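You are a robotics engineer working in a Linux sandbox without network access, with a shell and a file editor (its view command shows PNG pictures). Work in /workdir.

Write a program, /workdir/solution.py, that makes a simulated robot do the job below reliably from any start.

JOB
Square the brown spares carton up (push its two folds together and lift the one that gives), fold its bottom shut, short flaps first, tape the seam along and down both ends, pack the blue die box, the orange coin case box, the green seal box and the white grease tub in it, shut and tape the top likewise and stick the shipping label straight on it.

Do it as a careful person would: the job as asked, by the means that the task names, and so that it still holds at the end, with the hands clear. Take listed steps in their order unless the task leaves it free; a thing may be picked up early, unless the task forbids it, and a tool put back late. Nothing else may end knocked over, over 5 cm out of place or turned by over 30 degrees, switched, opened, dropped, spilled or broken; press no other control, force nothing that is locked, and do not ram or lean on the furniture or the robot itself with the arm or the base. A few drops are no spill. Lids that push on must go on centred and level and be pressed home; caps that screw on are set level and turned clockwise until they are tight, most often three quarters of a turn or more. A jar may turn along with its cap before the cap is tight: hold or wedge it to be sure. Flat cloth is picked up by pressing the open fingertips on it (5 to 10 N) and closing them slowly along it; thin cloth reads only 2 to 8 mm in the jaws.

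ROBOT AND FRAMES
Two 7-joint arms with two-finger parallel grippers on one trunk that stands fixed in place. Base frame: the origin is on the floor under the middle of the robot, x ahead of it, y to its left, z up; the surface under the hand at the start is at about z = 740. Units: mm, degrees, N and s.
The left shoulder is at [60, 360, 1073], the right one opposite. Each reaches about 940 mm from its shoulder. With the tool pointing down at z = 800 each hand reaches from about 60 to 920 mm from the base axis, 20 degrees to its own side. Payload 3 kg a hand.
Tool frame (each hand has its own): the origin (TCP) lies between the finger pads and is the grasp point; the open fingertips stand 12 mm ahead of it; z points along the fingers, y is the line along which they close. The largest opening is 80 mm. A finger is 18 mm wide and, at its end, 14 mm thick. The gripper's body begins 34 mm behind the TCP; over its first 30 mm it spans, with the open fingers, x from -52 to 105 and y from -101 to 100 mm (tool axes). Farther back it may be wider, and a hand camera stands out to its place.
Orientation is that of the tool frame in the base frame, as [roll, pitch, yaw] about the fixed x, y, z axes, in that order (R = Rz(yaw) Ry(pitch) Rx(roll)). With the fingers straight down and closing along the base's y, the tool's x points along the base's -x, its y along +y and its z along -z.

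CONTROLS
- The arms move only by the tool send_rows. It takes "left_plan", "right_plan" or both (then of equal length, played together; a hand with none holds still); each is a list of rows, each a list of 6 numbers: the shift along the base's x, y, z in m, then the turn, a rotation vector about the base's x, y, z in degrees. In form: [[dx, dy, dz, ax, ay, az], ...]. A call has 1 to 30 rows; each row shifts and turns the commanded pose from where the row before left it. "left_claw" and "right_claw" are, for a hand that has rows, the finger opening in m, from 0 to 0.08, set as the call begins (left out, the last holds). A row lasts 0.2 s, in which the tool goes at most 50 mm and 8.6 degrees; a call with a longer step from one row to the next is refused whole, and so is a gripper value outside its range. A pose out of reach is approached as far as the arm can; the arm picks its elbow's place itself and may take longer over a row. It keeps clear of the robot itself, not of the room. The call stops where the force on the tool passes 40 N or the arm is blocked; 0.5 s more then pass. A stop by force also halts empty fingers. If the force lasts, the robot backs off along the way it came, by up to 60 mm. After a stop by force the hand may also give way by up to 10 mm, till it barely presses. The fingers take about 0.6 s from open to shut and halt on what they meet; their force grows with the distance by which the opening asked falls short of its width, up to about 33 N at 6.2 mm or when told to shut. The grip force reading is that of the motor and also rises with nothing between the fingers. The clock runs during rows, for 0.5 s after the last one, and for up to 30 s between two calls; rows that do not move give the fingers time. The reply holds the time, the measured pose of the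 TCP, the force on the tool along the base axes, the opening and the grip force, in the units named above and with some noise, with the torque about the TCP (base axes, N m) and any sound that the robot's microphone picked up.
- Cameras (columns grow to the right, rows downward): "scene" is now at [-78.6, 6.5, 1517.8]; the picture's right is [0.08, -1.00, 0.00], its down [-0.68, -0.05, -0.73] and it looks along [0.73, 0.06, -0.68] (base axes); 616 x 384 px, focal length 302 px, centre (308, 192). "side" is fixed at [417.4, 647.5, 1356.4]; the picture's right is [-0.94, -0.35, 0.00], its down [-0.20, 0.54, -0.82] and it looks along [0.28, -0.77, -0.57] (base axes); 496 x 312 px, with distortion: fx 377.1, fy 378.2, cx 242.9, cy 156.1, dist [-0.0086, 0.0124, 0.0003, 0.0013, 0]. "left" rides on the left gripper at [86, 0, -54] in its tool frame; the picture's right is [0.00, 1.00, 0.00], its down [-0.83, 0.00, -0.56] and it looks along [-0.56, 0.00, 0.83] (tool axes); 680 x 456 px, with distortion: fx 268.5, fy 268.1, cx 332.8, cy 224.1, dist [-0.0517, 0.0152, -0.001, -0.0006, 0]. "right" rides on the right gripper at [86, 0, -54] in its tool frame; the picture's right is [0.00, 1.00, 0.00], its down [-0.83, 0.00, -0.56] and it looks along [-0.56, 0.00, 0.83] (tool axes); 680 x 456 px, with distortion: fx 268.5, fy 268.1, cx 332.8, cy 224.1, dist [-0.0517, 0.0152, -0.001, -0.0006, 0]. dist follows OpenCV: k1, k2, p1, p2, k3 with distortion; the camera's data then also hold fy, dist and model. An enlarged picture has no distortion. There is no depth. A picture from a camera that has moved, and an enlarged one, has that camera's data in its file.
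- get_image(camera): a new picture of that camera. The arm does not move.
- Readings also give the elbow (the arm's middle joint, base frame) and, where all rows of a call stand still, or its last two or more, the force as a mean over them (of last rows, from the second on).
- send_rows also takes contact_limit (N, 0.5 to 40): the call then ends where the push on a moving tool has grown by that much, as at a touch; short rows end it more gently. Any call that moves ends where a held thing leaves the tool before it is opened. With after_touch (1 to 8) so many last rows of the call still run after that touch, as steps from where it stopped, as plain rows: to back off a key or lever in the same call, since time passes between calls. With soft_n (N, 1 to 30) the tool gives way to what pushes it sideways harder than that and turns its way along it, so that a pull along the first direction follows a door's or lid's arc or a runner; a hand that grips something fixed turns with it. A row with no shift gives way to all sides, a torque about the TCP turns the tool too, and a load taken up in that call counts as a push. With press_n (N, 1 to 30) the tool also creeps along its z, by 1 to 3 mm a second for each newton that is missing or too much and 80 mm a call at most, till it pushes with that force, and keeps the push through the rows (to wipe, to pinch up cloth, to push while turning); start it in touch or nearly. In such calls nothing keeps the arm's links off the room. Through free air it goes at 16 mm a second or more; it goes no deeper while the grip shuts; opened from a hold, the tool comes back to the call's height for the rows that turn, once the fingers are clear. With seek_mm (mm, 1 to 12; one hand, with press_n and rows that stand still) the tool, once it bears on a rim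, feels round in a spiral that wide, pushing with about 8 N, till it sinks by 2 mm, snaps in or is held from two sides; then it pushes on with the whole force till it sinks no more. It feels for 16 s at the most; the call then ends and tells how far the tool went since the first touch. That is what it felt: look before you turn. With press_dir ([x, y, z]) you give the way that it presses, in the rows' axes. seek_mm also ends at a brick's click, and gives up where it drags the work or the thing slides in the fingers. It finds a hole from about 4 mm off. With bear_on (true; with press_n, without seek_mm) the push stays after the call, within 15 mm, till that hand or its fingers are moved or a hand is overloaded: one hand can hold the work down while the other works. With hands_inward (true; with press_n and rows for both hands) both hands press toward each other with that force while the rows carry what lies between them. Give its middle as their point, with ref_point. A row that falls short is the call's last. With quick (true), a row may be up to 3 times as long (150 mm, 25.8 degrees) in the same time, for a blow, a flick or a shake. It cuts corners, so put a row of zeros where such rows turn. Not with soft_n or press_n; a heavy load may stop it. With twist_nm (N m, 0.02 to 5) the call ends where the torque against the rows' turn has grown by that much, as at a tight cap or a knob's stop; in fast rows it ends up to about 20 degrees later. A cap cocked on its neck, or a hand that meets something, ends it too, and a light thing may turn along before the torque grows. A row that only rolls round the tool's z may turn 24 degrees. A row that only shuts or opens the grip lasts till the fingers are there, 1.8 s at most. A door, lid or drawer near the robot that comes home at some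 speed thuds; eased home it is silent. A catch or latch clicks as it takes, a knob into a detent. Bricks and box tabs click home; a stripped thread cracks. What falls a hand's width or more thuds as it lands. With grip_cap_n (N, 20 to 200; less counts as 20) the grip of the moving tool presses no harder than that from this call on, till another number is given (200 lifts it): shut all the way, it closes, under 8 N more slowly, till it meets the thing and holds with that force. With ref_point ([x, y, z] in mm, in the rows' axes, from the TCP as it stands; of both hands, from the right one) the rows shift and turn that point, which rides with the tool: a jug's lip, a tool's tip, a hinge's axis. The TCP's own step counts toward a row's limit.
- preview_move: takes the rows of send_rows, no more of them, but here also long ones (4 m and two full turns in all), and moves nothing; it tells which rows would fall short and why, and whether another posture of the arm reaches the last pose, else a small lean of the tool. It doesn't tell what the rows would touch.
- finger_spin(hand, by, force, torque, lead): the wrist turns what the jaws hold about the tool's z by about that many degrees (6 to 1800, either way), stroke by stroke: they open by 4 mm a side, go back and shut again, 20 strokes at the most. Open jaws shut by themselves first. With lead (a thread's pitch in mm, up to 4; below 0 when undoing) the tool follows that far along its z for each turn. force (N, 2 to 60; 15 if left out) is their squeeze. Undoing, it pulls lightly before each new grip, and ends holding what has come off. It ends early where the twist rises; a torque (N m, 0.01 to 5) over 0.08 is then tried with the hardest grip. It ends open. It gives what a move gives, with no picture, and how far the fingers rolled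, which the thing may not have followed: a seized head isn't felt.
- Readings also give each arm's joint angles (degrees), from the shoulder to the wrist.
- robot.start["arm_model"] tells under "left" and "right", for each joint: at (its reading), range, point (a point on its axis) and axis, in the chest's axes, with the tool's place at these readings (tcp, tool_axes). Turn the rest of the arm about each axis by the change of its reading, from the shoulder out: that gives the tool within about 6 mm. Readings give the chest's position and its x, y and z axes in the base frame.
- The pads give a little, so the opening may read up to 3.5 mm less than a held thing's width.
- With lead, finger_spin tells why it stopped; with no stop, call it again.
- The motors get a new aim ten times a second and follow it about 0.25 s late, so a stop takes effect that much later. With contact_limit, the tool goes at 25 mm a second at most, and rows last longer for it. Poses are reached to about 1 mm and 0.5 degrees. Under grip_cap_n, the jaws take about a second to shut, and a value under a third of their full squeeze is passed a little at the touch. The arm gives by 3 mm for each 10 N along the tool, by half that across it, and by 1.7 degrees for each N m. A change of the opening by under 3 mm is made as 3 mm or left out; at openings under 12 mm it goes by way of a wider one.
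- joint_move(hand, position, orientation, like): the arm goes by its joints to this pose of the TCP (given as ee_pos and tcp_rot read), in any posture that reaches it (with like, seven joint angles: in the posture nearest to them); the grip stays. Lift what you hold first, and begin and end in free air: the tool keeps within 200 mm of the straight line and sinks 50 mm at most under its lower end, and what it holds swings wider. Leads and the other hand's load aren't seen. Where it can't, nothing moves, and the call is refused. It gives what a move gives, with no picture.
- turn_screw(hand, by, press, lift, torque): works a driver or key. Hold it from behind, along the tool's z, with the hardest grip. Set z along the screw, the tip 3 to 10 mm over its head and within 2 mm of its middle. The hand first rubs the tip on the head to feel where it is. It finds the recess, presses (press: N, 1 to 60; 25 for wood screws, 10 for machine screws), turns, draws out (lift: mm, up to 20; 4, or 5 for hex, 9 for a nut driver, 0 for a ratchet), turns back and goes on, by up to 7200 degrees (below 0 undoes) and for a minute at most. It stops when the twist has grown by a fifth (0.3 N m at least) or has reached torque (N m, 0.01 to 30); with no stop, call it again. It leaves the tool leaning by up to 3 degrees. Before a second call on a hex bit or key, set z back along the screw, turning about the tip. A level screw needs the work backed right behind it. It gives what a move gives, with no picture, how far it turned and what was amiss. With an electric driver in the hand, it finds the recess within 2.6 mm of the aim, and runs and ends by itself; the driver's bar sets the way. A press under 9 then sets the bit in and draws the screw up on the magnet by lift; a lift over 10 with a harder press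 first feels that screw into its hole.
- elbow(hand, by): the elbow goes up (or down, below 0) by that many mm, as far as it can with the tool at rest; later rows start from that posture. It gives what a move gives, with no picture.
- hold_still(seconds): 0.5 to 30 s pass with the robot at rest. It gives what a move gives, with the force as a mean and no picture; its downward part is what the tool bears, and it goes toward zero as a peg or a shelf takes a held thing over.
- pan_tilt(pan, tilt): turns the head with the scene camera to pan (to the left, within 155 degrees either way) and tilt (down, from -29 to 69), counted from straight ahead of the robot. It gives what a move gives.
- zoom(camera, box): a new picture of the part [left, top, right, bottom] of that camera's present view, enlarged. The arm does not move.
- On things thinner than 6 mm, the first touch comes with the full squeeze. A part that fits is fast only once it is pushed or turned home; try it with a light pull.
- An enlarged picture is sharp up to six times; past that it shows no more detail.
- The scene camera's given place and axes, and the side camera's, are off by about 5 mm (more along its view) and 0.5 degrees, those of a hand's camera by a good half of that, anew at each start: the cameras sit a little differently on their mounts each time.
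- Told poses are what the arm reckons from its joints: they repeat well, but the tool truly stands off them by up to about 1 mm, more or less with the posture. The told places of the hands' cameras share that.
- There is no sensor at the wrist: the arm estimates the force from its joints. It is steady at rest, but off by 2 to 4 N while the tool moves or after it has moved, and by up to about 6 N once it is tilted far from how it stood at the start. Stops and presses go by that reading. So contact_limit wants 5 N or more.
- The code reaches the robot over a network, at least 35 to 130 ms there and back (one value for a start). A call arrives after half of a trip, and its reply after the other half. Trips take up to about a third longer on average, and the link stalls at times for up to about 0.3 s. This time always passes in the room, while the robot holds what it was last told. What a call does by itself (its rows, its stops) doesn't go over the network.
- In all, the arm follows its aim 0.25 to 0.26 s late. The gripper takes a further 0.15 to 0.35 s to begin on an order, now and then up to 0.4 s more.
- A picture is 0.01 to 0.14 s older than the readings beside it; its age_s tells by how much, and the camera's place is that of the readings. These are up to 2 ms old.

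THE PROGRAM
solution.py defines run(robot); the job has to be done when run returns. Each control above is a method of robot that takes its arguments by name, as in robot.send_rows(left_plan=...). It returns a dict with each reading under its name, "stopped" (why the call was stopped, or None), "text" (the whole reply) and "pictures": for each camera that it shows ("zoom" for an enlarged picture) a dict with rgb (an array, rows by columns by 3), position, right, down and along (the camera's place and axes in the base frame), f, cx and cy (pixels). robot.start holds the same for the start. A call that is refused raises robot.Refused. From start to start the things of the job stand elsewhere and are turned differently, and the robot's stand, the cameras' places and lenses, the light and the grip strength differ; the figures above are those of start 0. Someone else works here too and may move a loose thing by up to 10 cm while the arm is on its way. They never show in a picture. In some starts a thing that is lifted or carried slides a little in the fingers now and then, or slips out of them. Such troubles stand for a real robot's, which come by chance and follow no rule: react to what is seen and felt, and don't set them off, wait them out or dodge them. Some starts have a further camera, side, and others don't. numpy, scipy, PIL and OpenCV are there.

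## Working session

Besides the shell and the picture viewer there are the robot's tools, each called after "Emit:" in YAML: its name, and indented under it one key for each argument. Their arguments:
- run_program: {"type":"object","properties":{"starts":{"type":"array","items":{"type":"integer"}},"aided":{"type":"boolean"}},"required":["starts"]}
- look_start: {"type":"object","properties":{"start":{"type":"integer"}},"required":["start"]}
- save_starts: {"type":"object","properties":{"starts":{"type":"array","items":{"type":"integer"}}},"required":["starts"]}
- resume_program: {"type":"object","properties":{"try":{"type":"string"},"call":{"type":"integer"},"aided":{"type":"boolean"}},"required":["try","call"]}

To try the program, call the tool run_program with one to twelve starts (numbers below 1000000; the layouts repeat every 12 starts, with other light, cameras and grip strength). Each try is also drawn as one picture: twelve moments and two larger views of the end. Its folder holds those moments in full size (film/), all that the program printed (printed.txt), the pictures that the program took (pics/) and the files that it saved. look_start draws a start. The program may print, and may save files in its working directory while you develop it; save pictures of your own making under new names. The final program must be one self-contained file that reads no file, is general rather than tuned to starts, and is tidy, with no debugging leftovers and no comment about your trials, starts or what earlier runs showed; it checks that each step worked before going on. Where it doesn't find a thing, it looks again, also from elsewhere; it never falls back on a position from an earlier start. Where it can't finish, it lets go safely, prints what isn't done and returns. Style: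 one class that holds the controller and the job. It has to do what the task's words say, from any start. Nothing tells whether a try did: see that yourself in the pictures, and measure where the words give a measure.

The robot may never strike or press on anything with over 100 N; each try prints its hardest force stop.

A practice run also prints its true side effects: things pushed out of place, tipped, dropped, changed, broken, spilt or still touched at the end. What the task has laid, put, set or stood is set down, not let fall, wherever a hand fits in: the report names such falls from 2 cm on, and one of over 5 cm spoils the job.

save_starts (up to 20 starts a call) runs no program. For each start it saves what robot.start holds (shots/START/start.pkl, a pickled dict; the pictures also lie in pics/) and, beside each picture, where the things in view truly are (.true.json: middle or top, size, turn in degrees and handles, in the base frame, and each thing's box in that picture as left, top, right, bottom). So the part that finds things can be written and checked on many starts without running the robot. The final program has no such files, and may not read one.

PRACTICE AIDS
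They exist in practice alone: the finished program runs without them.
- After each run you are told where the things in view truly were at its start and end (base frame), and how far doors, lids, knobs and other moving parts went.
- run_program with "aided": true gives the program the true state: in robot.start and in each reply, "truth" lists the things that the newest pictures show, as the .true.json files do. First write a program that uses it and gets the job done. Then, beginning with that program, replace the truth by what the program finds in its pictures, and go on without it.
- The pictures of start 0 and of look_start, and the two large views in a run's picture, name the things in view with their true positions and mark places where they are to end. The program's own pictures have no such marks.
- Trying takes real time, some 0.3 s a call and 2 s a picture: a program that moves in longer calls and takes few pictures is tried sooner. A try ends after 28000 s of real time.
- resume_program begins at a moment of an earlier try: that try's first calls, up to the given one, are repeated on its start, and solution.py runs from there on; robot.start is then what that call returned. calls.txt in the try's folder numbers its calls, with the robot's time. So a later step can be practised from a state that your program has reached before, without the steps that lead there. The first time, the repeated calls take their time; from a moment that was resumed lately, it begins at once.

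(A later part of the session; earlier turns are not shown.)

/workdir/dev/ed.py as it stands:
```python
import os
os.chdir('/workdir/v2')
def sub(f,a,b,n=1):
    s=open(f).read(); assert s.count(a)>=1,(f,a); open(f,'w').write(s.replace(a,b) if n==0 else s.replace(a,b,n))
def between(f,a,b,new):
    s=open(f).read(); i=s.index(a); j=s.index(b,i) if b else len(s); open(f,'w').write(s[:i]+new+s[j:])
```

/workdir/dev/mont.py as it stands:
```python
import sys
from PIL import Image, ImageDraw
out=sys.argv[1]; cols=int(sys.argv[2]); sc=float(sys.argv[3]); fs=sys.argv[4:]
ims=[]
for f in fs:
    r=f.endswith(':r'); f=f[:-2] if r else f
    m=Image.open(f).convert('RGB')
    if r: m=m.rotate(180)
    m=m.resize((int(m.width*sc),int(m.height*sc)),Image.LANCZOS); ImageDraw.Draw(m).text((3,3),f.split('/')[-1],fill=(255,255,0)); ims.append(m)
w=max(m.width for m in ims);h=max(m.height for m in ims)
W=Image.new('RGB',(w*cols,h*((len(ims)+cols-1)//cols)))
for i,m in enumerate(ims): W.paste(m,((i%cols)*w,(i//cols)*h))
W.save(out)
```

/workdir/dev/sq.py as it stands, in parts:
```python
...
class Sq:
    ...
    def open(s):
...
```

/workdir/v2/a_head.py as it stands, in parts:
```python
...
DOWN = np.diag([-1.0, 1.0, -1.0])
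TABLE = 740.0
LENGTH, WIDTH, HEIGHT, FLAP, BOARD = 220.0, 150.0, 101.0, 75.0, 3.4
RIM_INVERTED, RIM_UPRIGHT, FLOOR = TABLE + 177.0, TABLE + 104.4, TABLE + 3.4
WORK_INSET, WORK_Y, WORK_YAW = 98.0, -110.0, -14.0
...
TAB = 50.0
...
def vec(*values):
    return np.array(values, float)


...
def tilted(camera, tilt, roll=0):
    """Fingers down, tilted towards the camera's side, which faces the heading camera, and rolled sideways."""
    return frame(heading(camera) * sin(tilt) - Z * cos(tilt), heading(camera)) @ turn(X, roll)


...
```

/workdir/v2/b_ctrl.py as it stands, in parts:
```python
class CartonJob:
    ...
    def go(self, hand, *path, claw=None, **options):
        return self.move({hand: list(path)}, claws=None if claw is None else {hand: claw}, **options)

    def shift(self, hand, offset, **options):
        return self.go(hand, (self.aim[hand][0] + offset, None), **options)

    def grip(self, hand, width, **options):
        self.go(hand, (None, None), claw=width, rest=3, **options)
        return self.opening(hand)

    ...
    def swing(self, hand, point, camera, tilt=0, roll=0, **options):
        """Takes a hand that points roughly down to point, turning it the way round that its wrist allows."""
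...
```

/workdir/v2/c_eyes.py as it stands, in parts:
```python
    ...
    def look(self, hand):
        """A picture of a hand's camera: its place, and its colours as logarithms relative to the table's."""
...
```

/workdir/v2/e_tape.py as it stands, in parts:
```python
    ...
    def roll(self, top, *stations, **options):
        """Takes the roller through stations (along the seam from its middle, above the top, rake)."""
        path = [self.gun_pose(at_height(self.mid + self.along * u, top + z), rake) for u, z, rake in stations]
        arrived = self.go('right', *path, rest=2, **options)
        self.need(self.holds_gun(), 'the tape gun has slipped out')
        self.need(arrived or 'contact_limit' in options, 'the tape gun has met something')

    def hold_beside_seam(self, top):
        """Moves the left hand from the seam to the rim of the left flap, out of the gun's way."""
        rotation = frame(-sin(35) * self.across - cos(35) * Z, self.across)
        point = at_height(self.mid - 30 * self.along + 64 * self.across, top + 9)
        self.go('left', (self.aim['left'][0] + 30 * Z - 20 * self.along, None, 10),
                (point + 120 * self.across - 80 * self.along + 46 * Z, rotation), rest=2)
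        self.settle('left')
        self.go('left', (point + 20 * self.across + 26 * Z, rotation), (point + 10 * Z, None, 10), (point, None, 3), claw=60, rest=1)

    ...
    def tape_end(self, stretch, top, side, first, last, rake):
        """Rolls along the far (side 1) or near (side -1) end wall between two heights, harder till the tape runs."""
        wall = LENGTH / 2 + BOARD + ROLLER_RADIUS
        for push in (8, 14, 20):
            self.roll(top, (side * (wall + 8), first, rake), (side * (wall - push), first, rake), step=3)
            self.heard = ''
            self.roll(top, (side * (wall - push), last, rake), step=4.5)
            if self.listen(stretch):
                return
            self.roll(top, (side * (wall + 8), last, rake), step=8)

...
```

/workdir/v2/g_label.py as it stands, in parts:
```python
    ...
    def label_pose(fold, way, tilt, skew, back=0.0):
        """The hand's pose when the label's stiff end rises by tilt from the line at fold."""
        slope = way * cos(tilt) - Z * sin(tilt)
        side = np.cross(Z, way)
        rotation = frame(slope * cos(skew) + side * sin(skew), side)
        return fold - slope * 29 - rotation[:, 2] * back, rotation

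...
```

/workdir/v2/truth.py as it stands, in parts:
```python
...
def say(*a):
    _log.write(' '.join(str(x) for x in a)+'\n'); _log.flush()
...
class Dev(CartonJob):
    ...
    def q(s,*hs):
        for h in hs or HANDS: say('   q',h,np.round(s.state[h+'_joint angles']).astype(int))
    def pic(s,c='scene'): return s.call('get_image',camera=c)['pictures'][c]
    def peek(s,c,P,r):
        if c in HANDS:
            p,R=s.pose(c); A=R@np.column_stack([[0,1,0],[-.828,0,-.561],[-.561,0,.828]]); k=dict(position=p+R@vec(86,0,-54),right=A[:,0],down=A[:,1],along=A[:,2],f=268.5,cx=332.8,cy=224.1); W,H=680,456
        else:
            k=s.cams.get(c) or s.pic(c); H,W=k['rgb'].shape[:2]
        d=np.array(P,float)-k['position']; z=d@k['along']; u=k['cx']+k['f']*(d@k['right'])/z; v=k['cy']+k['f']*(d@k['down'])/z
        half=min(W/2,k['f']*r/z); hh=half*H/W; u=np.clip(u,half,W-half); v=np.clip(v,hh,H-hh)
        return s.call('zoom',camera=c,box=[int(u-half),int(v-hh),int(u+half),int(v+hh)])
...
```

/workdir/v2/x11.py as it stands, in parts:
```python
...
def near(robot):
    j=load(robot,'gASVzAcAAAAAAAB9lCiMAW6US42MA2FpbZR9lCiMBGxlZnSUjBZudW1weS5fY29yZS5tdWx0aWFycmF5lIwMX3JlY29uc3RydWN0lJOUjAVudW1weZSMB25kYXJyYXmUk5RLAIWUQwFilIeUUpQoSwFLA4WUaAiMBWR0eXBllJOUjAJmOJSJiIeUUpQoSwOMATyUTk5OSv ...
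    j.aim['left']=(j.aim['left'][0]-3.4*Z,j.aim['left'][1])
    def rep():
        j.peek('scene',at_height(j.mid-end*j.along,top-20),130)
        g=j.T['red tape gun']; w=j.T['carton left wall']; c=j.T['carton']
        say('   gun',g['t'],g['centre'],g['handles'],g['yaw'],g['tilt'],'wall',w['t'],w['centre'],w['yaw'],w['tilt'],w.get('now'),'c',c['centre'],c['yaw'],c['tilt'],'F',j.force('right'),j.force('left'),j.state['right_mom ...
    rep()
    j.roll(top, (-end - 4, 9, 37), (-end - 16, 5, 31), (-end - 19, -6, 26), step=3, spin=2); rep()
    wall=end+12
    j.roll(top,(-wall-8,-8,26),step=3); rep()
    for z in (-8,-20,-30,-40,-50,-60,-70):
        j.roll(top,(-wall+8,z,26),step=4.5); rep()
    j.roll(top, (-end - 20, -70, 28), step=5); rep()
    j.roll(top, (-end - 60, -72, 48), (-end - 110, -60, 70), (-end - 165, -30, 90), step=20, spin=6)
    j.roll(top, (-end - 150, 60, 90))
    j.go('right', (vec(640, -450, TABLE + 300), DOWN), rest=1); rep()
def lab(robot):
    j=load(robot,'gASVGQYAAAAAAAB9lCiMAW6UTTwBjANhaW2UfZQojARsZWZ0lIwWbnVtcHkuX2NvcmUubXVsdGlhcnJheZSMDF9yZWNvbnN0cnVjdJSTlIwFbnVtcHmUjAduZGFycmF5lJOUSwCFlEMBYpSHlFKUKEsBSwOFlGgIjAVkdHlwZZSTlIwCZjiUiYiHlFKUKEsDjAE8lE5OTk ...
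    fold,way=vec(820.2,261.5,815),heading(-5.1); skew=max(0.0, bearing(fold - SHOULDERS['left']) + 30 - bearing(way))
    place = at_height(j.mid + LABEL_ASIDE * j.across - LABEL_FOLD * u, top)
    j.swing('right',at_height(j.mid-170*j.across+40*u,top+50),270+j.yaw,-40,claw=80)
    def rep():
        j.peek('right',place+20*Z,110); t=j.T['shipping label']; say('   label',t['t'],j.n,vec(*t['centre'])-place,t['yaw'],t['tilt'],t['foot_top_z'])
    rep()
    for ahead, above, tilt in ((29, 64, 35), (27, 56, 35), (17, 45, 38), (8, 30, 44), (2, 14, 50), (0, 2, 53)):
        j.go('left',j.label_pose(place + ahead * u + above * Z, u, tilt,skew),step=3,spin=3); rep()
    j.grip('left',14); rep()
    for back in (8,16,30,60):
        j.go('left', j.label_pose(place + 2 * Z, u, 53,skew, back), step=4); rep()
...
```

Emit:
resume_program:
  try: "056_start16"
  call: 166
  aided: true

```text
start 16: the program ran to its end; ended at 366 s after 2 calls; force stops 0; side effects: sp carton back bottom is still touched; sp gun is still touched; picture: runs/057_start16/film.png
truly, at the start (base frame, mm): brown spares carton middle [740.0, -195.0, 742.0], turned -90.0 degrees; blue die box middle [602.0, -34.0, 760.0], turned -86.0 degrees; brown spares carton inside top [695.0, -195.0, 818.0], turned -90.0 degrees; orange coin case box middle [739.0, 206.0, 757.0], turned -27.0 degrees; green seal box middle [602.0, 131.0, 752.0], turned 76.0 degrees; white grease tub middle [848.0, -49.0, 759.0], turned -10.0 degrees; shipping label middle [845.0, 90.0, 815.0], turned -90.0 degrees; brown spares carton back bottom flap middle [651.0, -345.0, 751.0], turned to 0.0 degrees (shut 90.0, open 0.0); brown spares carton right bottom flap middle [655.0, -380.0, 744.0],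 turned to -0.0 degrees (shut 90.0, open 0.0); brown spares carton front bottom flap middle [651.0, -195.0, 742.0], turned to 0.0 degrees (shut 90.0, open 0.0); brown spares carton back wall middle [740.0, -345.0, 751.0], turned to 178.0 degrees (shut 90.0, open 0.0); brown spares carton left bottom flap middle [655.0, -160.0, 748.0], turned to 0.0 degrees (shut 90.0, open 0.0); brown spares carton left wall middle [740.0, -160.0, 748.0], turned to 2.0 degrees (shut 90.0, open 0.0); brown spares carton back top flap middle [829.0, -345.0, 751.0], turned to 0.0 degrees (shut 90.0, open 0.0); brown spares carton front top flap middle [829.0, -195.0, 742.0], turned to 0.0 degrees (shut 90.0, open 0.0); brown spares carton left top flap middle [825.0, -160.0, 748.0], turned to 0.0 degrees (shut 90.0, open 0.0)
truly, at the end (base frame, mm): brown spares carton middle [634.0, -184.0, 866.0], turned -15.0 degrees; blue die box middle [614.0, 399.0, 760.0], turned -14.0 degrees; brown spares carton inside top [653.0, -110.0, 911.0], turned -15.0 degrees; orange coin case box middle [634.0, 320.0, 757.0], turned -104.0 degrees; green seal box middle [634.0, 562.0, 752.0], turned 76.0 degrees; white grease tub middle [635.0, 479.0, 759.0], turned -117.0 degrees; shipping label middle [845.0, 90.0, 815.0], turned -90.0 degrees; brown spares carton back bottom flap middle [669.0, -74.0, 917.0], turned to 90.2 degrees (shut 90.0, open 0.0); red tape gun middle [480.0, -66.0, 1058.0], turned -15.0 degrees; brown spares carton back wall middle [679.0, -37.0, 866.0], turned to 92.6 degrees (shut 90.0, open 0.0); brown spares carton left bottom flap middle [584.0, -94.0, 913.0], turned to 90.0 degrees (shut 90.0, open 0.0); brown spares carton front bottom flap middle [643.0, -147.0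, 917.0], turned to 90.3 degrees (shut 90.0, open 0.0); brown spares carton left wall middle [548.0, -83.0, 866.0], turned to 87.4 degrees (shut 90.0, open 0.0); brown spares carton right bottom flap middle [728.0, -128.0, 912.0], turned to 91.9 degrees (shut 90.0, open 0.0); brown spares carton back top flap middle [679.0, -38.0, 778.0], turned to 0.4 degrees (shut 90.0, open 0.0); brown spares carton left top flap middle [548.0, -83.0, 781.0], turned to 0.0 degrees (shut 90.0, open 0.0)
truly, parts that move: brown spares carton back bottom flap turns from 90 (shut) to 0 (open) degrees: 0 at the start, 0 to 90.2 on the way, 90.2 at the end; brown spares carton right bottom flap turns from 90 (shut) to 0 (open) degrees: -0 at the start, -0 to 156.8 on the way, 91.9 at the end; brown spares carton front bottom flap turns from 90 (shut) to 0 (open) degrees: 0 at the start, -0.1 to 90.3 on the way, 90.3 at the end; brown spares carton back wall turns from 90 (shut) to 0 (open) degrees: 178 at the start, 46.2 to 178 on the way, 92.6 at the end; brown spares carton left bottom flap turns from 90 (shut) to 0 (open) degrees: 0 at the start, 0 to 149.5 on the way, 90 at the end; brown spares carton left wall turns from 90 (shut) to 0 (open) degrees: 2 at the start, 2 to 133.8 on the way, 87.4 at the end; brown spares carton back top flap turns from 90 (shut) to 0 (open) degrees: 0 at the start, -0.7 to 2.7 on the way, 0.4 at the end; brown spares carton front top flap turns from 90 (shut) to 0 (open) degrees: 0 at the start, -1.4 to 1.9 on the way, 0.6 at the end
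```

Emit:
resume_program:
  try: "056_start12"
  call: 323
  aided: true

```text
start 12: the program ran to its end; ended at 759 s after 24 calls; force stops 0; side effects: none; picture: runs/058_start12/film.png
truly, at the start (base frame, mm): brown spares carton middle [731.0, -161.0, 742.0], turned -105.0 degrees; blue die box middle [618.0, 131.0, 760.0], turned -73.0 degrees; brown spares carton inside top [688.0, -149.0, 818.0], turned -105.0 degrees; orange coin case box middle [624.0, 32.0, 757.0], turned -41.0 degrees; green seal box middle [724.0, 100.0, 752.0], turned -23.0 degrees; white grease tub middle [645.0, 223.0, 759.0], turned 169.0 degrees; shipping label middle [839.0, 260.0, 815.0], turned -95.0 degrees; brown spares carton back bottom flap middle [607.0, -283.0, 751.0], turned to 0.0 degrees (shut 90.0, open 0.0); brown spares carton right bottom flap middle [602.0, -318.0, 744.0], turned to -0.0 degrees (shut 90.0, open 0.0); brown spares carton front bottom flap middle [645.0, -138.0, 742.0], turned to 0.0 degrees (shut 90.0, open 0.0); brown spares carton left bottom flap middle [658.0, -105.0, 748.0], turned to 0.0 degrees (shut 90.0, open 0.0); brown spares carton back wall middle [693.0, -306.0, 751.0], turned to 178.0 degrees (shut 90.0, open 0.0); brown spares carton left wall middle [740.0, -127.0, 748.0], turned to 2.0 degrees (shut 90.0, open 0.0); brown spares carton back top flap middle [779.0, -328.0, 751.0], turned to 0.0 degrees (shut 90.0, open 0.0)
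truly, at the end (base frame, mm): brown spares carton middle [637.0, -184.0, 792.0], turned 168.0 degrees; blue die box middle [642.0, -153.0, 765.0], turned -13.0 degrees; brown spares carton inside top [653.0, -109.0, 748.0], turned 168.0 degrees; orange coin case box middle [654.0, -87.0, 761.0], turned -102.0 degrees; green seal box middle [655.0, -83.0, 791.0], turned -101.0 degrees; white grease tub middle [642.0, -153.0, 804.0], turned 171.0 degrees; shipping label middle [656.0, -74.0, 845.0], turned -101.0 degrees; brown spares carton back top flap middle [654.0, -70.0, 843.0], turned to 90.1 degrees (shut 90.0, open 0.0); brown spares carton front top flap middle [644.0, -146.0, 843.0], turned to 90.2 degrees (shut 90.0, open 0.0); brown spares carton right wall middle [540.0, -85.0, 792.0], turned to 87.5 degrees (shut 90.0, open 0.0); brown spares carton back wall middle [662.0, -32.0, 792.0], turned to 92.5 degrees (shut 90.0, open 0.0); brown spares carton left top flap middle [721.0, -125.0, 838.0], turned to 91.4 degrees (shut 90.0, open 0.0); brown spares carton right bottom flap middle [578.0, -91.0, 745.0], turned to 89.7 degrees (shut 90.0, open 0.0); brown spares carton back bottom flap middle [654.0, -70.0, 742.0], turned to 90.0 degrees (shut 90.0, open 0.0); brown spares carton front bottom flap middle [644.0, -146.0, 742.0], turned to 90.0 degrees (shut 90.0, open 0.0); brown spares carton left wall middle [759.0, -131.0, 792.0], turned to 87.5 degrees (shut 90.0, open 0.0)
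truly, parts that move: brown spares carton back bottom flap turns from 90 (shut) to 0 (open) degrees: 0 at the start, 0 to 90.3 on the way, 90 at the end; brown spares carton right bottom flap turns from 90 (shut) to 0 (open) degrees: -0 at the start, -0 to 159.9 on the way, 89.7 at the end; brown spares carton front bottom flap turns from 90 (shut) to 0 (open) degrees: 0 at the start, 0 to 90.3 on the way, 90 at the end; brown spares carton left bottom flap turns from 90 (shut) to 0 (open) degrees: 0 at the start, 0 to 147.5 on the way, 89.7 at the end; brown spares carton back wall turns from 90 (shut) to 0 (open) degrees: 178 at the start, 46.2 to 178 on the way, 92.5 at the end; brown spares carton left wall turns from 90 (shut) to 0 (open) degrees: 2 at the start, 2 to 133.8 on the way, 87.5 at the end; brown spares carton back top flap turns from 90 (shut) to 0 (open) degrees: 0 at the start, -127.9 to 90.3 on the way, 90.1 at the end; brown spares carton front top flap turns from 90 (shut) to 0 (open) degrees: 0 at the start, -129.5 to 90.3 on the way, 90.2 at the end
```

```bash
cd /workdir; cat runs/057_start16/log.txt | cut -c1-200; cat runs/058_start12/log.txt | cut -c1-150; rm -f /tmp/m.png; python3 dev/mont.py /tmp/m.png 4 0.55 runs/058_start12/pics/*zoom*.png
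```

```text
Traceback (most recent call last):
  File "solution.py", line 1649, in run
    try: (near if robot.start['time']<500 else lab)(robot)
         ~~~~~~~~~~~~~~~~~~~~~~~~~~~~~~~~~~~~~~~~~~^^^^^^^
  File "solution.py", line 1625, in near
    rep()
    ~~~^^
  File "solution.py", line 1624, in rep
    say('   gun',g['t'],g['centre'],g['handles'],g['yaw'],g['tilt'],'wall',w['t'],w['centre'],w['yaw'],w['tilt'],w.get('now'),'c',c['centre'],c['yaw'],c['tilt'],'F',j.force('right'),j.force('left'),j.
                                                                                              ~^^^^^^^
KeyError: 'yaw'

#317 740s swing r[ 659 -282  898] w80 
   label 318 318 [36.6 -6.9 84.2] -102.0 47 [892.0, 972.0]
#319 743s lab l[646 -70 929] w0 
   label 320 320 [35.6 -5.9 47.2] -101.0 48 [855.0, 935.0]
#321 744s lab l[643 -70 920] F[ 1  0 -4] w0 
   label 322 322 [32.6 -5.9 39.2] -101.0 48 [847.0, 927.0]
#323 746s lab l[634 -68 911] F[ 1 -1 -4] w0 
   label 324 324 [28.6 -5.9 33.2] -101.0 41 [845.0, 918.0]
#325 748s lab l[627 -67 898] F[ 0  0 -4] w0 
   label 326 326 [25.6 -3.9 27.2] -101.0 32 [845.0, 906.0]
#327 750s lab l[623 -67 884] w0 
   label 328 328 [23.6 -4.9 20.2] -101.0 23 [845.0, 892.0]
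#329 751s lab l[622 -67 873] w0 
   label 330 330 [23.6 -4.9 15.2] -101.0 10 [845.0, 882.0]
#331 753s lab l[622 -67 873] w14 
   label 332 332 [20.6 -4.9 13.2] -101.0 12 [845.0, 878.0]
#333 754s lab l[618 -69 878] w14 
   label 334 334 [19.6 -4.9 14.2] -101.0 19 [845.0, 880.0]
#335 755s lab l[613 -72 884] F[ 1  0 -4] w14 
   label 336 336 [19.6 -4.9 14.2] -101.0 20 [845.0, 880.0]
#337 756s lab l[604 -77 894] w14 
   label 338 338 [19.6 -4.9 14.2] -101.0 19 [845.0, 880.0]
#339 759s lab l[586 -88 916] F[ 0  0 -4] w14 
   label 340 340 [15.6 -3.9 -2.8] -101.0 0 [845.0, 845.0]
```

View /tmp/m.png

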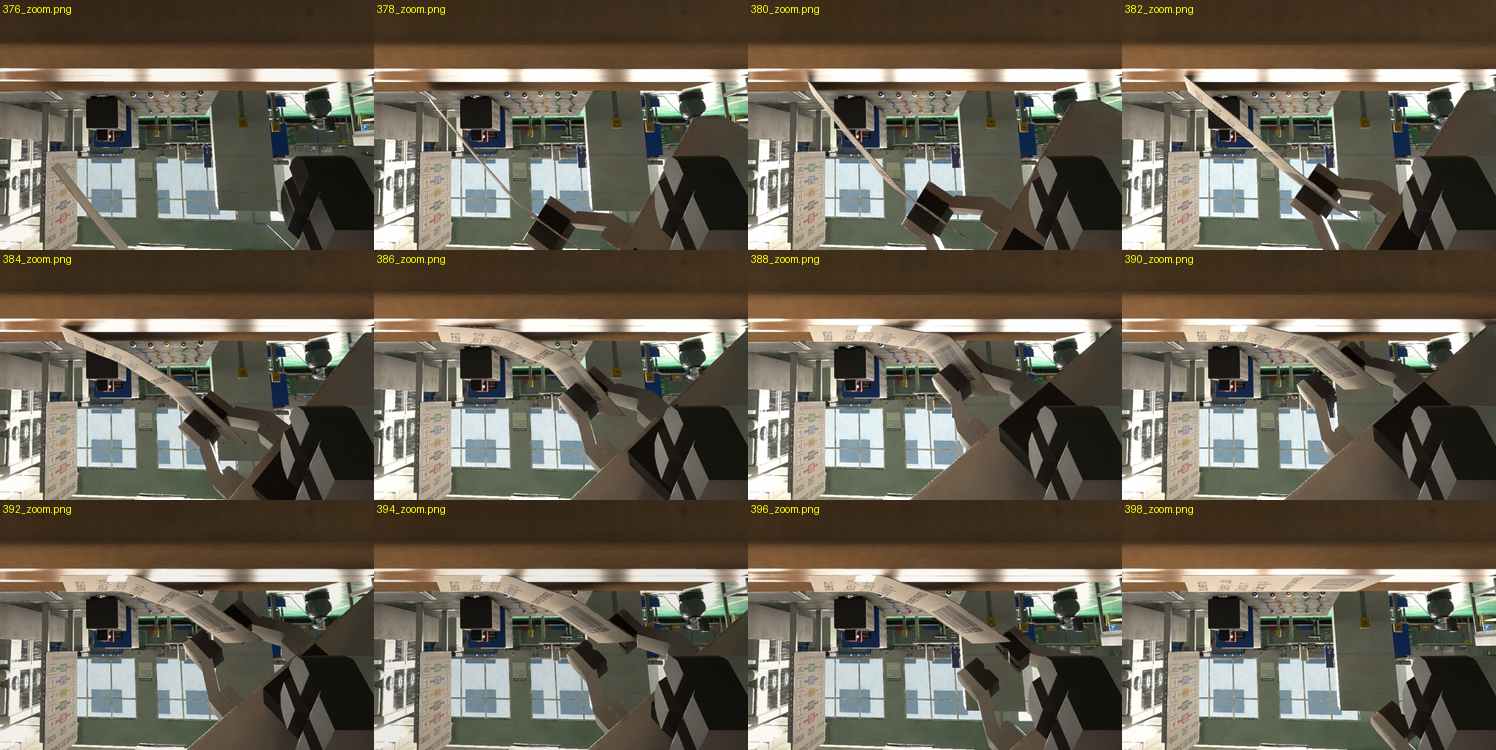

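```bash
cd /workdir; sed -i "s/w\['yaw'\],w\['tilt'\],//" v2/x11.py; v2/mk x11.py
```

```text
(no output)
```

Emit:
resume_program:
  try: "056_start16"
  call: 166
  aided: true

```text
start 16: the program ran to its end; ended at 397 s after 26 calls; force stops 0; side effects: sp carton back bottom is still touched; sp gun is still touched; picture: runs/059_start16/film.png
truly, at the start (base frame, mm): brown spares carton middle [740.0, -195.0, 742.0], turned -90.0 degrees; blue die box middle [602.0, -34.0, 760.0], turned -86.0 degrees; brown spares carton inside top [695.0, -195.0, 818.0], turned -90.0 degrees; orange coin case box middle [739.0, 206.0, 757.0], turned -27.0 degrees; green seal box middle [602.0, 131.0, 752.0], turned 76.0 degrees; white grease tub middle [848.0, -49.0, 759.0], turned -10.0 degrees; shipping label middle [845.0, 90.0, 815.0], turned -90.0 degrees; brown spares carton back bottom flap middle [651.0, -345.0, 751.0], turned to 0.0 degrees (shut 90.0, open 0.0); brown spares carton right bottom flap middle [655.0, -380.0, 744.0], turned to -0.0 degrees (shut 90.0, open 0.0); brown spares carton front bottom flap middle [651.0, -195.0, 742.0], turned to 0.0 degrees (shut 90.0, open 0.0); brown spares carton back wall middle [740.0, -345.0, 751.0], turned to 178.0 degrees (shut 90.0, open 0.0); brown spares carton left bottom flap middle [655.0, -160.0, 748.0], turned to 0.0 degrees (shut 90.0, open 0.0); brown spares carton left wall middle [740.0, -160.0, 748.0], turned to 2.0 degrees (shut 90.0, open 0.0); brown spares carton back top flap middle [829.0, -345.0, 751.0], turned to 0.0 degrees (shut 90.0, open 0.0); brown spares carton front top flap middle [829.0, -195.0, 742.0], turned to 0.0 degrees (shut 90.0, open 0.0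); brown spares carton left top flap middle [825.0, -160.0, 748.0], turned to 0.0 degrees (shut 90.0, open 0.0)
truly, at the end (base frame, mm): brown spares carton middle [639.0, -184.0, 866.0], turned -13.0 degrees; blue die box middle [614.0, 399.0, 760.0], turned -14.0 degrees; brown spares carton inside top [656.0, -109.0, 911.0], turned -13.0 degrees; orange coin case box middle [634.0, 320.0, 757.0], turned -104.0 degrees; green seal box middle [634.0, 562.0, 752.0], turned 76.0 degrees; white grease tub middle [635.0, 479.0, 759.0], turned -117.0 degrees; shipping label middle [845.0, 90.0, 815.0], turned -90.0 degrees; brown spares carton back bottom flap middle [671.0, -73.0, 917.0], turned to 90.1 degrees (shut 90.0, open 0.0); red tape gun middle [680.0, -433.0, 1038.0], turned -1.0 degrees; brown spares carton left bottom flap middle [587.0, -95.0, 913.0], turned to 89.9 degrees (shut 90.0, open 0.0); brown spares carton back wall middle [680.0, -35.0, 866.0], turned to 92.6 degrees (shut 90.0, open 0.0); brown spares carton front bottom flap middle [648.0, -146.0, 917.0], turned to 90.2 degrees (shut 90.0, open 0.0); brown spares carton left wall middle [551.0, -84.0, 866.0], turned to 87.4 degrees (shut 90.0, open 0.0); brown spares carton right bottom flap middle [732.0, -124.0, 912.0], turned to 91.9 degrees (shut 90.0, open 0.0); brown spares carton back top flap middle [680.0, -35.0, 778.0], turned to -0.0 degrees (shut 90.0, open 0.0); brown spares carton right wall middle [769.0, -134.0, 866.0], turned to 87.4 degrees (shut 90.0, open 0.0)
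truly, parts that move: brown spares carton back bottom flap turns from 90 (shut) to 0 (open) degrees: 0 at the start, 0 to 90.2 on the way, 90.1 at the end; brown spares carton right bottom flap turns from 90 (shut) to 0 (open) degrees: -0 at the start, -0 to 91.9 on the way, 91.9 at the end; brown spares carton front bottom flap turns from 90 (shut) to 0 (open) degrees: 0 at the start, 0 to 90.3 on the way, 90.2 at the end; brown spares carton back wall turns from 90 (shut) to 0 (open) degrees: 178 at the start, 92.6 to 178 on the way, 92.6 at the end; brown spares carton left bottom flap turns from 90 (shut) to 0 (open) degrees: 0 at the start, 0 to 90 on the way, 89.9 at the end; brown spares carton left wall turns from 90 (shut) to 0 (open) degrees: 2 at the start, 2 to 87.4 on the way, 87.4 at the end; brown spares carton back top flap turns from 90 (shut) to 0 (open) degrees: 0 at the start, 0 to 0.5 on the way, -0 at the end; brown spares carton front top flap turns from 90 (shut) to 0 (open) degrees: 0 at the start, 0 to 0.9 on the way, 0.9 at the end
```

```bash
cd /workdir; cat runs/059_start16/log.txt | cut -c1-230; rm -f /tmp/m.png; python3 dev/mont.py /tmp/m.png 4 0.6 runs/059_start16/pics/*zoom*.png
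```

```text
   gun 143 [480.0, -66.0, 1058.0] [[399.0, -44.0, 1103.0]] -15.0 90 wall 143 [548.0, -83.0, 866.0] 87.4 c [634.0, -184.0, 866.0] -15.0 90 F [ 1.9 -2.3  3.6] [-1.3  3.8  5.7] [0.06, -0.42, 0.24]
#144 373s roll r[ 381  -40 1023] w22 
   gun 145 [424.0, -51.0, 1020.0] [[336.0, -27.0, 1047.0]] -16.0 90 wall 145 [548.0, -83.0, 866.0] 87.4 c [634.0, -184.0, 866.0] -15.0 90 F [ 0.9 -1.3 -2.9] [-1.   3.6  5.4] [0.51, 0.37, 0.21]
#146 374s roll r[ 380  -40 1021] w22 
   gun 147 [422.0, -51.0, 1018.0] [[335.0, -27.0, 1045.0]] -16.0 90 wall 147 [548.0, -83.0, 866.0] 87.4 c [634.0, -184.0, 866.0] -15.0 90 F [ 1.1 -1.7 -2.4] [-1.1  3.6  5.7] [0.32, 0.29, 0.33]
#148 376s roll r[ 396  -44 1020] w22 
   gun 149 [438.0, -55.0, 1017.0] [[350.0, -30.0, 1045.0]] -16.0 90 wall 149 [550.0, -83.0, 866.0] 87.4 c [637.0, -184.0, 866.0] -14.0 90 F [-1.4 -1.4 -1.5] [1.5 2.6 5. ] [0.01, 0.66, 0.39]
#150 377s roll r[ 396  -44 1009] w22 
   gun 151 [438.0, -55.0, 1005.0] [[351.0, -30.0, 1034.0]] -16.0 90 wall 151 [550.0, -84.0, 866.0] 87.4 c [637.0, -184.0, 866.0] -14.0 90 F [-0.1 -0.6 -1.5] [1.6 2.5 4.7] [0.23, 0.5, 0.33]
#152 379s roll r[396 -44 999] w22 
   gun 153 [438.0, -55.0, 995.0] [[351.0, -30.0, 1024.0]] -16.0 90 wall 153 [550.0, -84.0, 866.0] 87.4 c [638.0, -184.0, 866.0] -14.0 90 F [-1.  -0.4 -1.2] [1.5 2.5 4.8] [0.17, 0.6, 0.2]
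#154 381s roll r[396 -44 990] w22 
   gun 155 [438.0, -55.0, 986.0] [[350.0, -31.0, 1014.0]] -16.0 90 wall 155 [550.0, -84.0, 866.0] 87.4 c [638.0, -184.0, 866.0] -13.0 90 F [-0.2 -1.1 -1.4] [1.2 2.8 4.8] [0.28, 0.56, 0.26]
#156 382s roll r[396 -44 979] w22 
   gun 157 [438.0, -55.0, 976.0] [[350.0, -31.0, 1004.0]] -16.0 90 wall 157 [551.0, -84.0, 866.0] 87.4 c [639.0, -184.0, 866.0] -13.0 90 F [ 0.6 -1.9 -2. ] [1.4 2.8 5. ] [0.25, 0.47, 0.6]
#158 384s roll r[396 -44 969] w22 
   gun 159 [438.0, -55.0, 966.0] [[350.0, -31.0, 993.0]] -16.0 90 wall 159 [551.0, -84.0, 866.0] 87.4 c [639.0, -184.0, 866.0] -13.0 90 F [ 0.6 -1.2 -1.1] [1.3 3.  5.1] [0.15, 0.55, 0.36]
#160 386s roll r[396 -44 960] w22 
   gun 161 [438.0, -56.0, 957.0] [[350.0, -31.0, 984.0]] -16.0 90 wall 161 [551.0, -84.0, 866.0] 87.4 c [640.0, -184.0, 866.0] -13.0 90 F [ 1.1 -1.2 -1.5] [2.  2.8 5. ] [0.02, 0.5, 0.36]
#162 387s roll r[385 -41 965] w22 
   gun 163 [427.0, -52.0, 960.0] [[340.0, -28.0, 990.0]] -16.0 90 wall 163 [551.0, -84.0, 866.0] 87.4 c [640.0, -184.0, 866.0] -13.0 90 F [ 2.1 -1.6 -1. ] [2.3 2.6 4.7] [-0.02, 0.21, 0.23]
#164 391s roll r[ 416  -49 1072] w22 snap
#165 392s roll r[ 430  -53 1161] w22 
#166 397s near r[ 639 -450 1039] F[ 0  1 -5] w22 
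   gun 167 [680.0, -433.0, 1038.0] [[586.0, -449.0, 1039.0]] -1.0 0 wall 167 [551.0, -84.0, 866.0] 87.4 c [639.0, -184.0, 866.0] -13.0 90 F [-0.5  0.6 -4.7] [1.  1.3 4. ] [-0.12, 0.26, 0.03]
```

View /tmp/m.png

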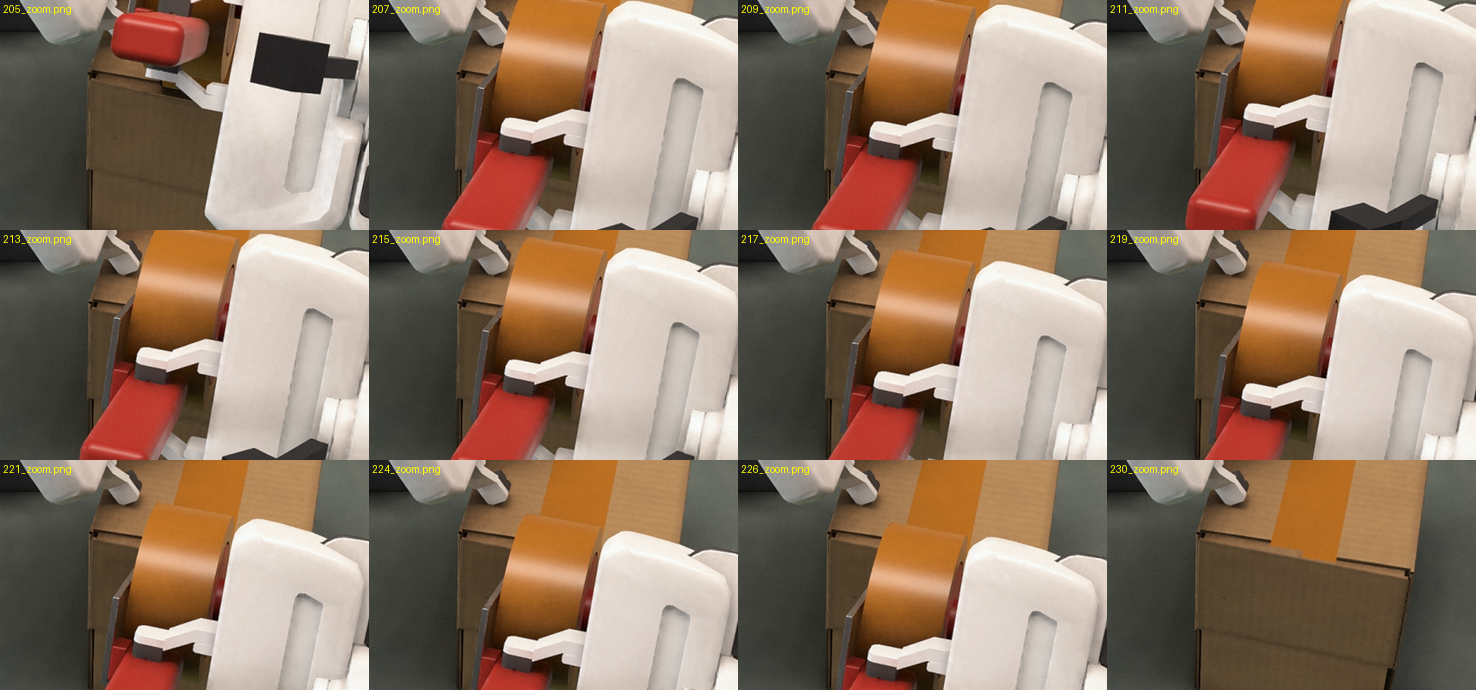

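```bash
cd /workdir; python3 - <<'E'
exec(open('/workdir/dev/ed.py').read())
sub('a_head.py','TABLE + 104.4, TABLE + 3.4','TABLE + 103.0, TABLE + 3.4')
sub('e_tape.py','64 * self.across, top + 9)','64 * self.across, top + 5)')
sub('e_tape.py',"(point + 20 * self.across + 26 * Z, rotation), (point + 10 * Z, None, 10), (point, None, 3), claw=60, rest=1)","(point + 20 * self.across + 30 * Z, rotation), (point + 14 * Z, None, 10), (point, None, 3), claw=80, rest=1)")
sub('e_tape.py',"(point + 120 * self.across - 80 * self.along + 46 * Z, rotation)","(point + 120 * self.across - 80 * self.along + 50 * Z, rotation)")
sub('e_tape.py',"self.roll(top, (side * (wall - push), last, rake), step=4.5)","self.roll(top, (side * (wall - push - 3), last, rake), step=4.5)")
s=open('/workdir/v2/x11.py').read()
a=s.index("    rep()\n    j.roll(top, (-end - 4"); b=s.index("def lab")
s=s[:a]+'''    j.shift('left',15*Z); j.hold_beside_seam(top); rep()
    j.roll(top, (-end - 4, 9, 37), (-end - 16, 5, 31), (-end - 19, -6, 26), step=3, spin=2); rep()
    j.tape_end('near end', top, -1, -8, -TAB, 26); rep()
    j.roll(top, (-end - 20, -TAB, 28), step=5)
    j.roll(top, (-end - 60, -52, 48), (-end - 110, -50, 70), (-end - 165, -30, 90), step=20, spin=6)
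    j.roll(top, (-end - 150, 60, 90))
    j.go('right', (vec(640, -450, TABLE + 300), DOWN), rest=1); rep()
'''+s[b:]
a=s.index("    j.swing('right',at_height"); b=s.index("def run")
s=s[:a]+'''    def rep(c='scene'):
        j.peek(c,place+20*Z,200); t=j.T['shipping label']; say('   label',t['t'],j.n,vec(*t['centre'])-place,t['yaw'],t['tilt'],t['foot_top_z'])
    tip=place+62*u+9*Z
    R=tilted(360+j.yaw,-30)
    j.swing('right',tip+60*u+90*Z-120*j.across,360+j.yaw,-30,claw=80); j.q('right'); j.go('right',(tip+70*u+60*Z,R),rest=2); j.q('right')
    j.look('right'); j.look('left'); rep()
    j.go('left', *[j.label_pose(place + ahead * u + above * Z, u, tilt,skew) for ahead, above, tilt in
                          ((29, 64, 35), (27, 56, 35), (17, 45, 38), (8, 30, 44), (2, 14, 50), (0, 2, 53))], step=3, spin=3, rest=2)
    j.look('right'); rep()
    j.go('right',(tip+15*u+25*Z,None,15),claw=20); j.go('right',(tip+10*Z,None,5),(tip,None,3),rest=3); j.look('right'); rep(); j.pic()
    j.grip('left',14); rep()
    j.go('left', j.label_pose(place + 2 * Z, u, 53,skew, 60), step=4); j.look('right'); rep()
    j.go('right',(tip+15*u+25*Z,None,8),(tip+70*u+60*Z,None)); j.look('right'); rep()
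'''+s[b:]
open('/workdir/v2/x11.py','w').write(s)
E
v2/mk x11.py
```

```text
(no output)
```

Emit:
resume_program:
  try: "056_start16"
  call: 166
  aided: true

```text
start 16: the program ran to its end; ended at 395 s after 15 calls; force stops 0; side effects: sp carton back bottom is still touched; sp gun is still touched; picture: runs/060_start16/film.png
truly, at the start (base frame, mm): brown spares carton middle [740.0, -195.0, 742.0], turned -90.0 degrees; blue die box middle [602.0, -34.0, 760.0], turned -86.0 degrees; brown spares carton inside top [695.0, -195.0, 818.0], turned -90.0 degrees; orange coin case box middle [739.0, 206.0, 757.0], turned -27.0 degrees; green seal box middle [602.0, 131.0, 752.0], turned 76.0 degrees; white grease tub middle [848.0, -49.0, 759.0], turned -10.0 degrees; shipping label middle [845.0, 90.0, 815.0], turned -90.0 degrees; brown spares carton back bottom flap middle [651.0, -345.0, 751.0], turned to 0.0 degrees (shut 90.0, open 0.0); brown spares carton right bottom flap middle [655.0, -380.0, 744.0], turned to -0.0 degrees (shut 90.0, open 0.0); brown spares carton front bottom flap middle [651.0, -195.0, 742.0], turned to 0.0 degrees (shut 90.0, open 0.0); brown spares carton back wall middle [740.0, -345.0, 751.0], turned to 178.0 degrees (shut 90.0, open 0.0); brown spares carton left bottom flap middle [655.0, -160.0, 748.0], turned to 0.0 degrees (shut 90.0, open 0.0); brown spares carton left wall middle [740.0, -160.0, 748.0], turned to 2.0 degrees (shut 90.0, open 0.0); brown spares carton back top flap middle [829.0, -345.0, 751.0], turned to 0.0 degrees (shut 90.0, open 0.0); brown spares carton front top flap middle [829.0, -195.0, 742.0], turned to 0.0 degrees (shut 90.0, open 0.0); brown spares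 carton left top flap middle [825.0, -160.0, 748.0], turned to 0.0 degrees (shut 90.0, open 0.0)
truly, at the end (base frame, mm): brown spares carton middle [634.0, -185.0, 866.0], turned -15.0 degrees; blue die box middle [614.0, 399.0, 760.0], turned -14.0 degrees; brown spares carton inside top [653.0, -110.0, 911.0], turned -15.0 degrees; orange coin case box middle [634.0, 320.0, 757.0], turned -104.0 degrees; green seal box middle [634.0, 562.0, 752.0], turned 76.0 degrees; white grease tub middle [635.0, 479.0, 759.0], turned -117.0 degrees; shipping label middle [845.0, 90.0, 815.0], turned -90.0 degrees; brown spares carton back bottom flap middle [669.0, -74.0, 917.0], turned to 90.3 degrees (shut 90.0, open 0.0); red tape gun middle [680.0, -432.0, 1037.0], turned -1.0 degrees; brown spares carton back wall middle [679.0, -38.0, 866.0], turned to 92.6 degrees (shut 90.0, open 0.0); brown spares carton left bottom flap middle [585.0, -94.0, 913.0], turned to 90.0 degrees (shut 90.0, open 0.0); brown spares carton front bottom flap middle [644.0, -148.0, 917.0], turned to 90.2 degrees (shut 90.0, open 0.0); brown spares carton right bottom flap middle [728.0, -128.0, 912.0], turned to 91.9 degrees (shut 90.0, open 0.0); brown spares carton left wall middle [548.0, -83.0, 866.0], turned to 87.4 degrees (shut 90.0, open 0.0); brown spares carton back top flap middle [679.0, -38.0, 778.0], turned to 0.4 degrees (shut 90.0, open 0.0); brown spares carton right wall middle [765.0, -139.0, 866.0], turned to 87.4 degrees (shut 90.0, open 0.0)
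truly, parts that move: brown spares carton back bottom flap turns from 90 (shut) to 0 (open) degrees: 0 at the start, 0 to 90.3 on the way, 90.3 at the end; brown spares carton right bottom flap turns from 90 (shut) to 0 (open) degrees: -0 at the start, -0 to 91.9 on the way, 91.9 at the end; brown spares carton front bottom flap turns from 90 (shut) to 0 (open) degrees: 0 at the start, 0 to 90.3 on the way, 90.2 at the end; brown spares carton back wall turns from 90 (shut) to 0 (open) degrees: 178 at the start, 92.6 to 178 on the way, 92.6 at the end; brown spares carton left bottom flap turns from 90 (shut) to 0 (open) degrees: 0 at the start, 0 to 90 on the way, 90 at the end; brown spares carton left wall turns from 90 (shut) to 0 (open) degrees: 2 at the start, 2 to 87.4 on the way, 87.4 at the end; brown spares carton back top flap turns from 90 (shut) to 0 (open) degrees: 0 at the start, 0 to 0.6 on the way, 0.4 at the end; brown spares carton front top flap turns from 90 (shut) to 0 (open) degrees: 0 at the start, 0 to 0 on the way, 0 at the end
```

Emit:
resume_program:
  try: "056_start12"
  call: 323
  aided: true

```text
start 12: the program ran to its end; ended at 767 s after 23 calls; force stops 0; side effects: none; picture: runs/061_start12/film.png
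truly, at the start (base frame, mm): brown spares carton middle [731.0, -161.0, 742.0], turned -105.0 degrees; blue die box middle [618.0, 131.0, 760.0], turned -73.0 degrees; brown spares carton inside top [688.0, -149.0, 818.0], turned -105.0 degrees; orange coin case box middle [624.0, 32.0, 757.0], turned -41.0 degrees; green seal box middle [724.0, 100.0, 752.0], turned -23.0 degrees; white grease tub middle [645.0, 223.0, 759.0], turned 169.0 degrees; shipping label middle [839.0, 260.0, 815.0], turned -95.0 degrees; brown spares carton back bottom flap middle [607.0, -283.0, 751.0], turned to 0.0 degrees (shut 90.0, open 0.0); brown spares carton right bottom flap middle [602.0, -318.0, 744.0], turned to -0.0 degrees (shut 90.0, open 0.0); brown spares carton front bottom flap middle [645.0, -138.0, 742.0], turned to 0.0 degrees (shut 90.0, open 0.0); brown spares carton left bottom flap middle [658.0, -105.0, 748.0], turned to 0.0 degrees (shut 90.0, open 0.0); brown spares carton back wall middle [693.0, -306.0, 751.0], turned to 178.0 degrees (shut 90.0, open 0.0); brown spares carton left wall middle [740.0, -127.0, 748.0], turned to 2.0 degrees (shut 90.0, open 0.0); brown spares carton back top flap middle [779.0, -328.0, 751.0], turned to 0.0 degrees (shut 90.0, open 0.0)
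truly, at the end (base frame, mm): brown spares carton middle [636.0, -182.0, 792.0], turned 167.0 degrees; shipping label middle [657.0, -72.0, 845.0], turned -102.0 degrees; brown spares carton left top flap middle [721.0, -124.0, 838.0], turned to 91.4 degrees (shut 90.0, open 0.0); brown spares carton back top flap middle [654.0, -68.0, 843.0], turned to 90.1 degrees (shut 90.0, open 0.0); brown spares carton right top flap middle [577.0, -89.0, 839.0], turned to 89.9 degrees (shut 90.0, open 0.0); brown spares carton front top flap middle [644.0, -145.0, 843.0], turned to 90.2 degrees (shut 90.0, open 0.0); brown spares carton left wall middle [758.0, -131.0, 792.0], turned to 87.5 degrees (shut 90.0, open 0.0); brown spares carton back wall middle [663.0, -31.0, 792.0], turned to 92.5 degrees (shut 90.0, open 0.0); brown spares carton right wall middle [540.0, -83.0, 792.0], turned to 87.5 degrees (shut 90.0, open 0.0); label feeder middle [865.0, 257.0, 777.0], turned -95.0 degrees; carton leaflet middle [1098.0, -158.0, 873.0], turned -90.0 degrees
truly, parts that move: brown spares carton back bottom flap turns from 90 (shut) to 0 (open) degrees: 0 at the start, 0 to 90 on the way, 90 at the end; brown spares carton right bottom flap turns from 90 (shut) to 0 (open) degrees: -0 at the start, -0 to -0 on the way, -0 at the end; brown spares carton front bottom flap turns from 90 (shut) to 0 (open) degrees: 0 at the start, 0 to 90 on the way, 90 at the end; brown spares carton left bottom flap turns from 90 (shut) to 0 (open) degrees: 0 at the start, 0 to 0 on the way, 0 at the end; brown spares carton back wall turns from 90 (shut) to 0 (open) degrees: 178 at the start, 92.5 to 178 on the way, 92.5 at the end; brown spares carton left wall turns from 90 (shut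) to 0 (open) degrees: 2 at the start, 2 to 87.5 on the way, 87.5 at the end; brown spares carton back top flap turns from 90 (shut) to 0 (open) degrees: 0 at the start, 0 to 90.2 on the way, 90.1 at the end; brown spares carton front top flap turns from 90 (shut) to 0 (open) degrees: 90.2 at the start, 90.2 to 90.2 on the way, 90.2 at the end
```

```bash
cd /workdir; cat runs/060_start16/log.txt | cut -c1-230; cat runs/061_start12/log.txt | cut -c1-200; rm -f /tmp/m.png; python3 dev/mont.py /tmp/m.png 4 0.55 $(ls runs/060_start16/pics/*zoom*.png | tail -1) runs/061_start12/pics/*.png
```

```text
#142 367s near l[640 -45 944] w60 
#143 369s hold_beside_ l[595  91 976] w60 
#144 372s hold_beside_ l[642 -46 933] e[ 1.1 -0.5  7.3] F[-1  5 17] w80 
   gun 146 [479.0, -66.0, 1058.0] [[398.0, -44.0, 1103.0]] -15.0 90 wall 146 [548.0, -83.0, 866.0] 87.4 c [634.0, -185.0, 866.0] -15.0 90 F [ 2.4 -1.8  2.7] [-1.3  5.  17.3] [-0.09, -0.31, 0.31]
#147 379s roll r[ 381  -40 1024] w22 
   gun 148 [423.0, -51.0, 1020.0] [[335.0, -27.0, 1047.0]] -16.0 90 wall 148 [548.0, -83.0, 866.0] 87.4 c [634.0, -184.0, 866.0] -15.0 90 F [ 1.1 -1.8 -1.4] [-1.   3.7 17.4] [0.21, 0.52, 0.22]
#149 381s roll r[ 395  -43 1021] w22 rip
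#150 384s roll r[398 -44 979] w22 rip
  listen near end 1 True
   q right [-33  -4  59 161 130  79 -44]
   gun 151 [440.0, -56.0, 974.0] [[354.0, -31.0, 1005.0]] -16.0 90 wall 151 [548.0, -83.0, 866.0] 87.4 c [634.0, -185.0, 866.0] -15.0 90 F [-2.3 -0.5 -1.3] [ 0.3  3.  17.1] [0.22, 0.85, 0.24]
#152 386s roll r[384 -41 984] w22 
#153 389s roll r[ 416  -49 1071] w22 snap
#154 391s roll r[ 430  -53 1161] w22 
#155 395s near r[ 639 -450 1038] F[ 0  1 -4] w22 
   gun 156 [680.0, -433.0, 1037.0] [[587.0, -448.0, 1038.0]] -1.0 0 wall 156 [548.0, -83.0, 866.0] 87.4 c [634.0, -185.0, 866.0] -15.0 90 F [ 0.4  0.7 -4. ] [ 0.3  3.3 16.8] [-0.17, 0.22, 0.05]
#317 742s swing r[ 736 -212  946] w80 
   q right [  11   64   -6   34   15  110 -160]
   !! 318 ['right hand out of reach, approached as far as the arm can: row 1 (row 1: the arm is stretched; short by 32.0 mm and 0.0 degrees)']
#318 744s lab r[ 738 -204  943] w80 
   q right [  10   67   -2   28   13  112 -158]
   label 322 322 [36.6 -6.9 85.6] -102.0 47 [892.0, 972.0]
#324 752s lab l[622 -67 872] w0 
   label 326 326 [23.6 -4.9 16.6] -101.0 7 [845.0, 880.0]
#327 755s lab r[714 -84 881] w20 
#328 758s lab r[701 -81 860] e[0.1 1.  4.9] F[-2 -2  9] w20 
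   label 330 330 [24.6 -4.9 16.6] -101.0 7 [845.0, 880.0]
#332 760s lab l[622 -67 872] w14 
   label 333 333 [21.6 -3.9 13.6] -101.0 10 [845.0, 876.0]
#334 764s lab l[588 -86 911] e[ 1.7  1.5 -2.7] F[ 0  0 -4] w14 
   label 336 336 [17.6 -2.9  0.6] -101.0 5 [845.0, 849.0]
   !! 337 ['right hand out of reach, approached as far as the arm can: row 4 (row 4: the arm would meet the other arm; short by 7.0 mm and 0.0 degrees)']
#337 767s lab r[712 -83 874] w20 
   label 339 339 [16.6 -1.9 -1.4] -102.0 0 [845.0, 845.0]
```

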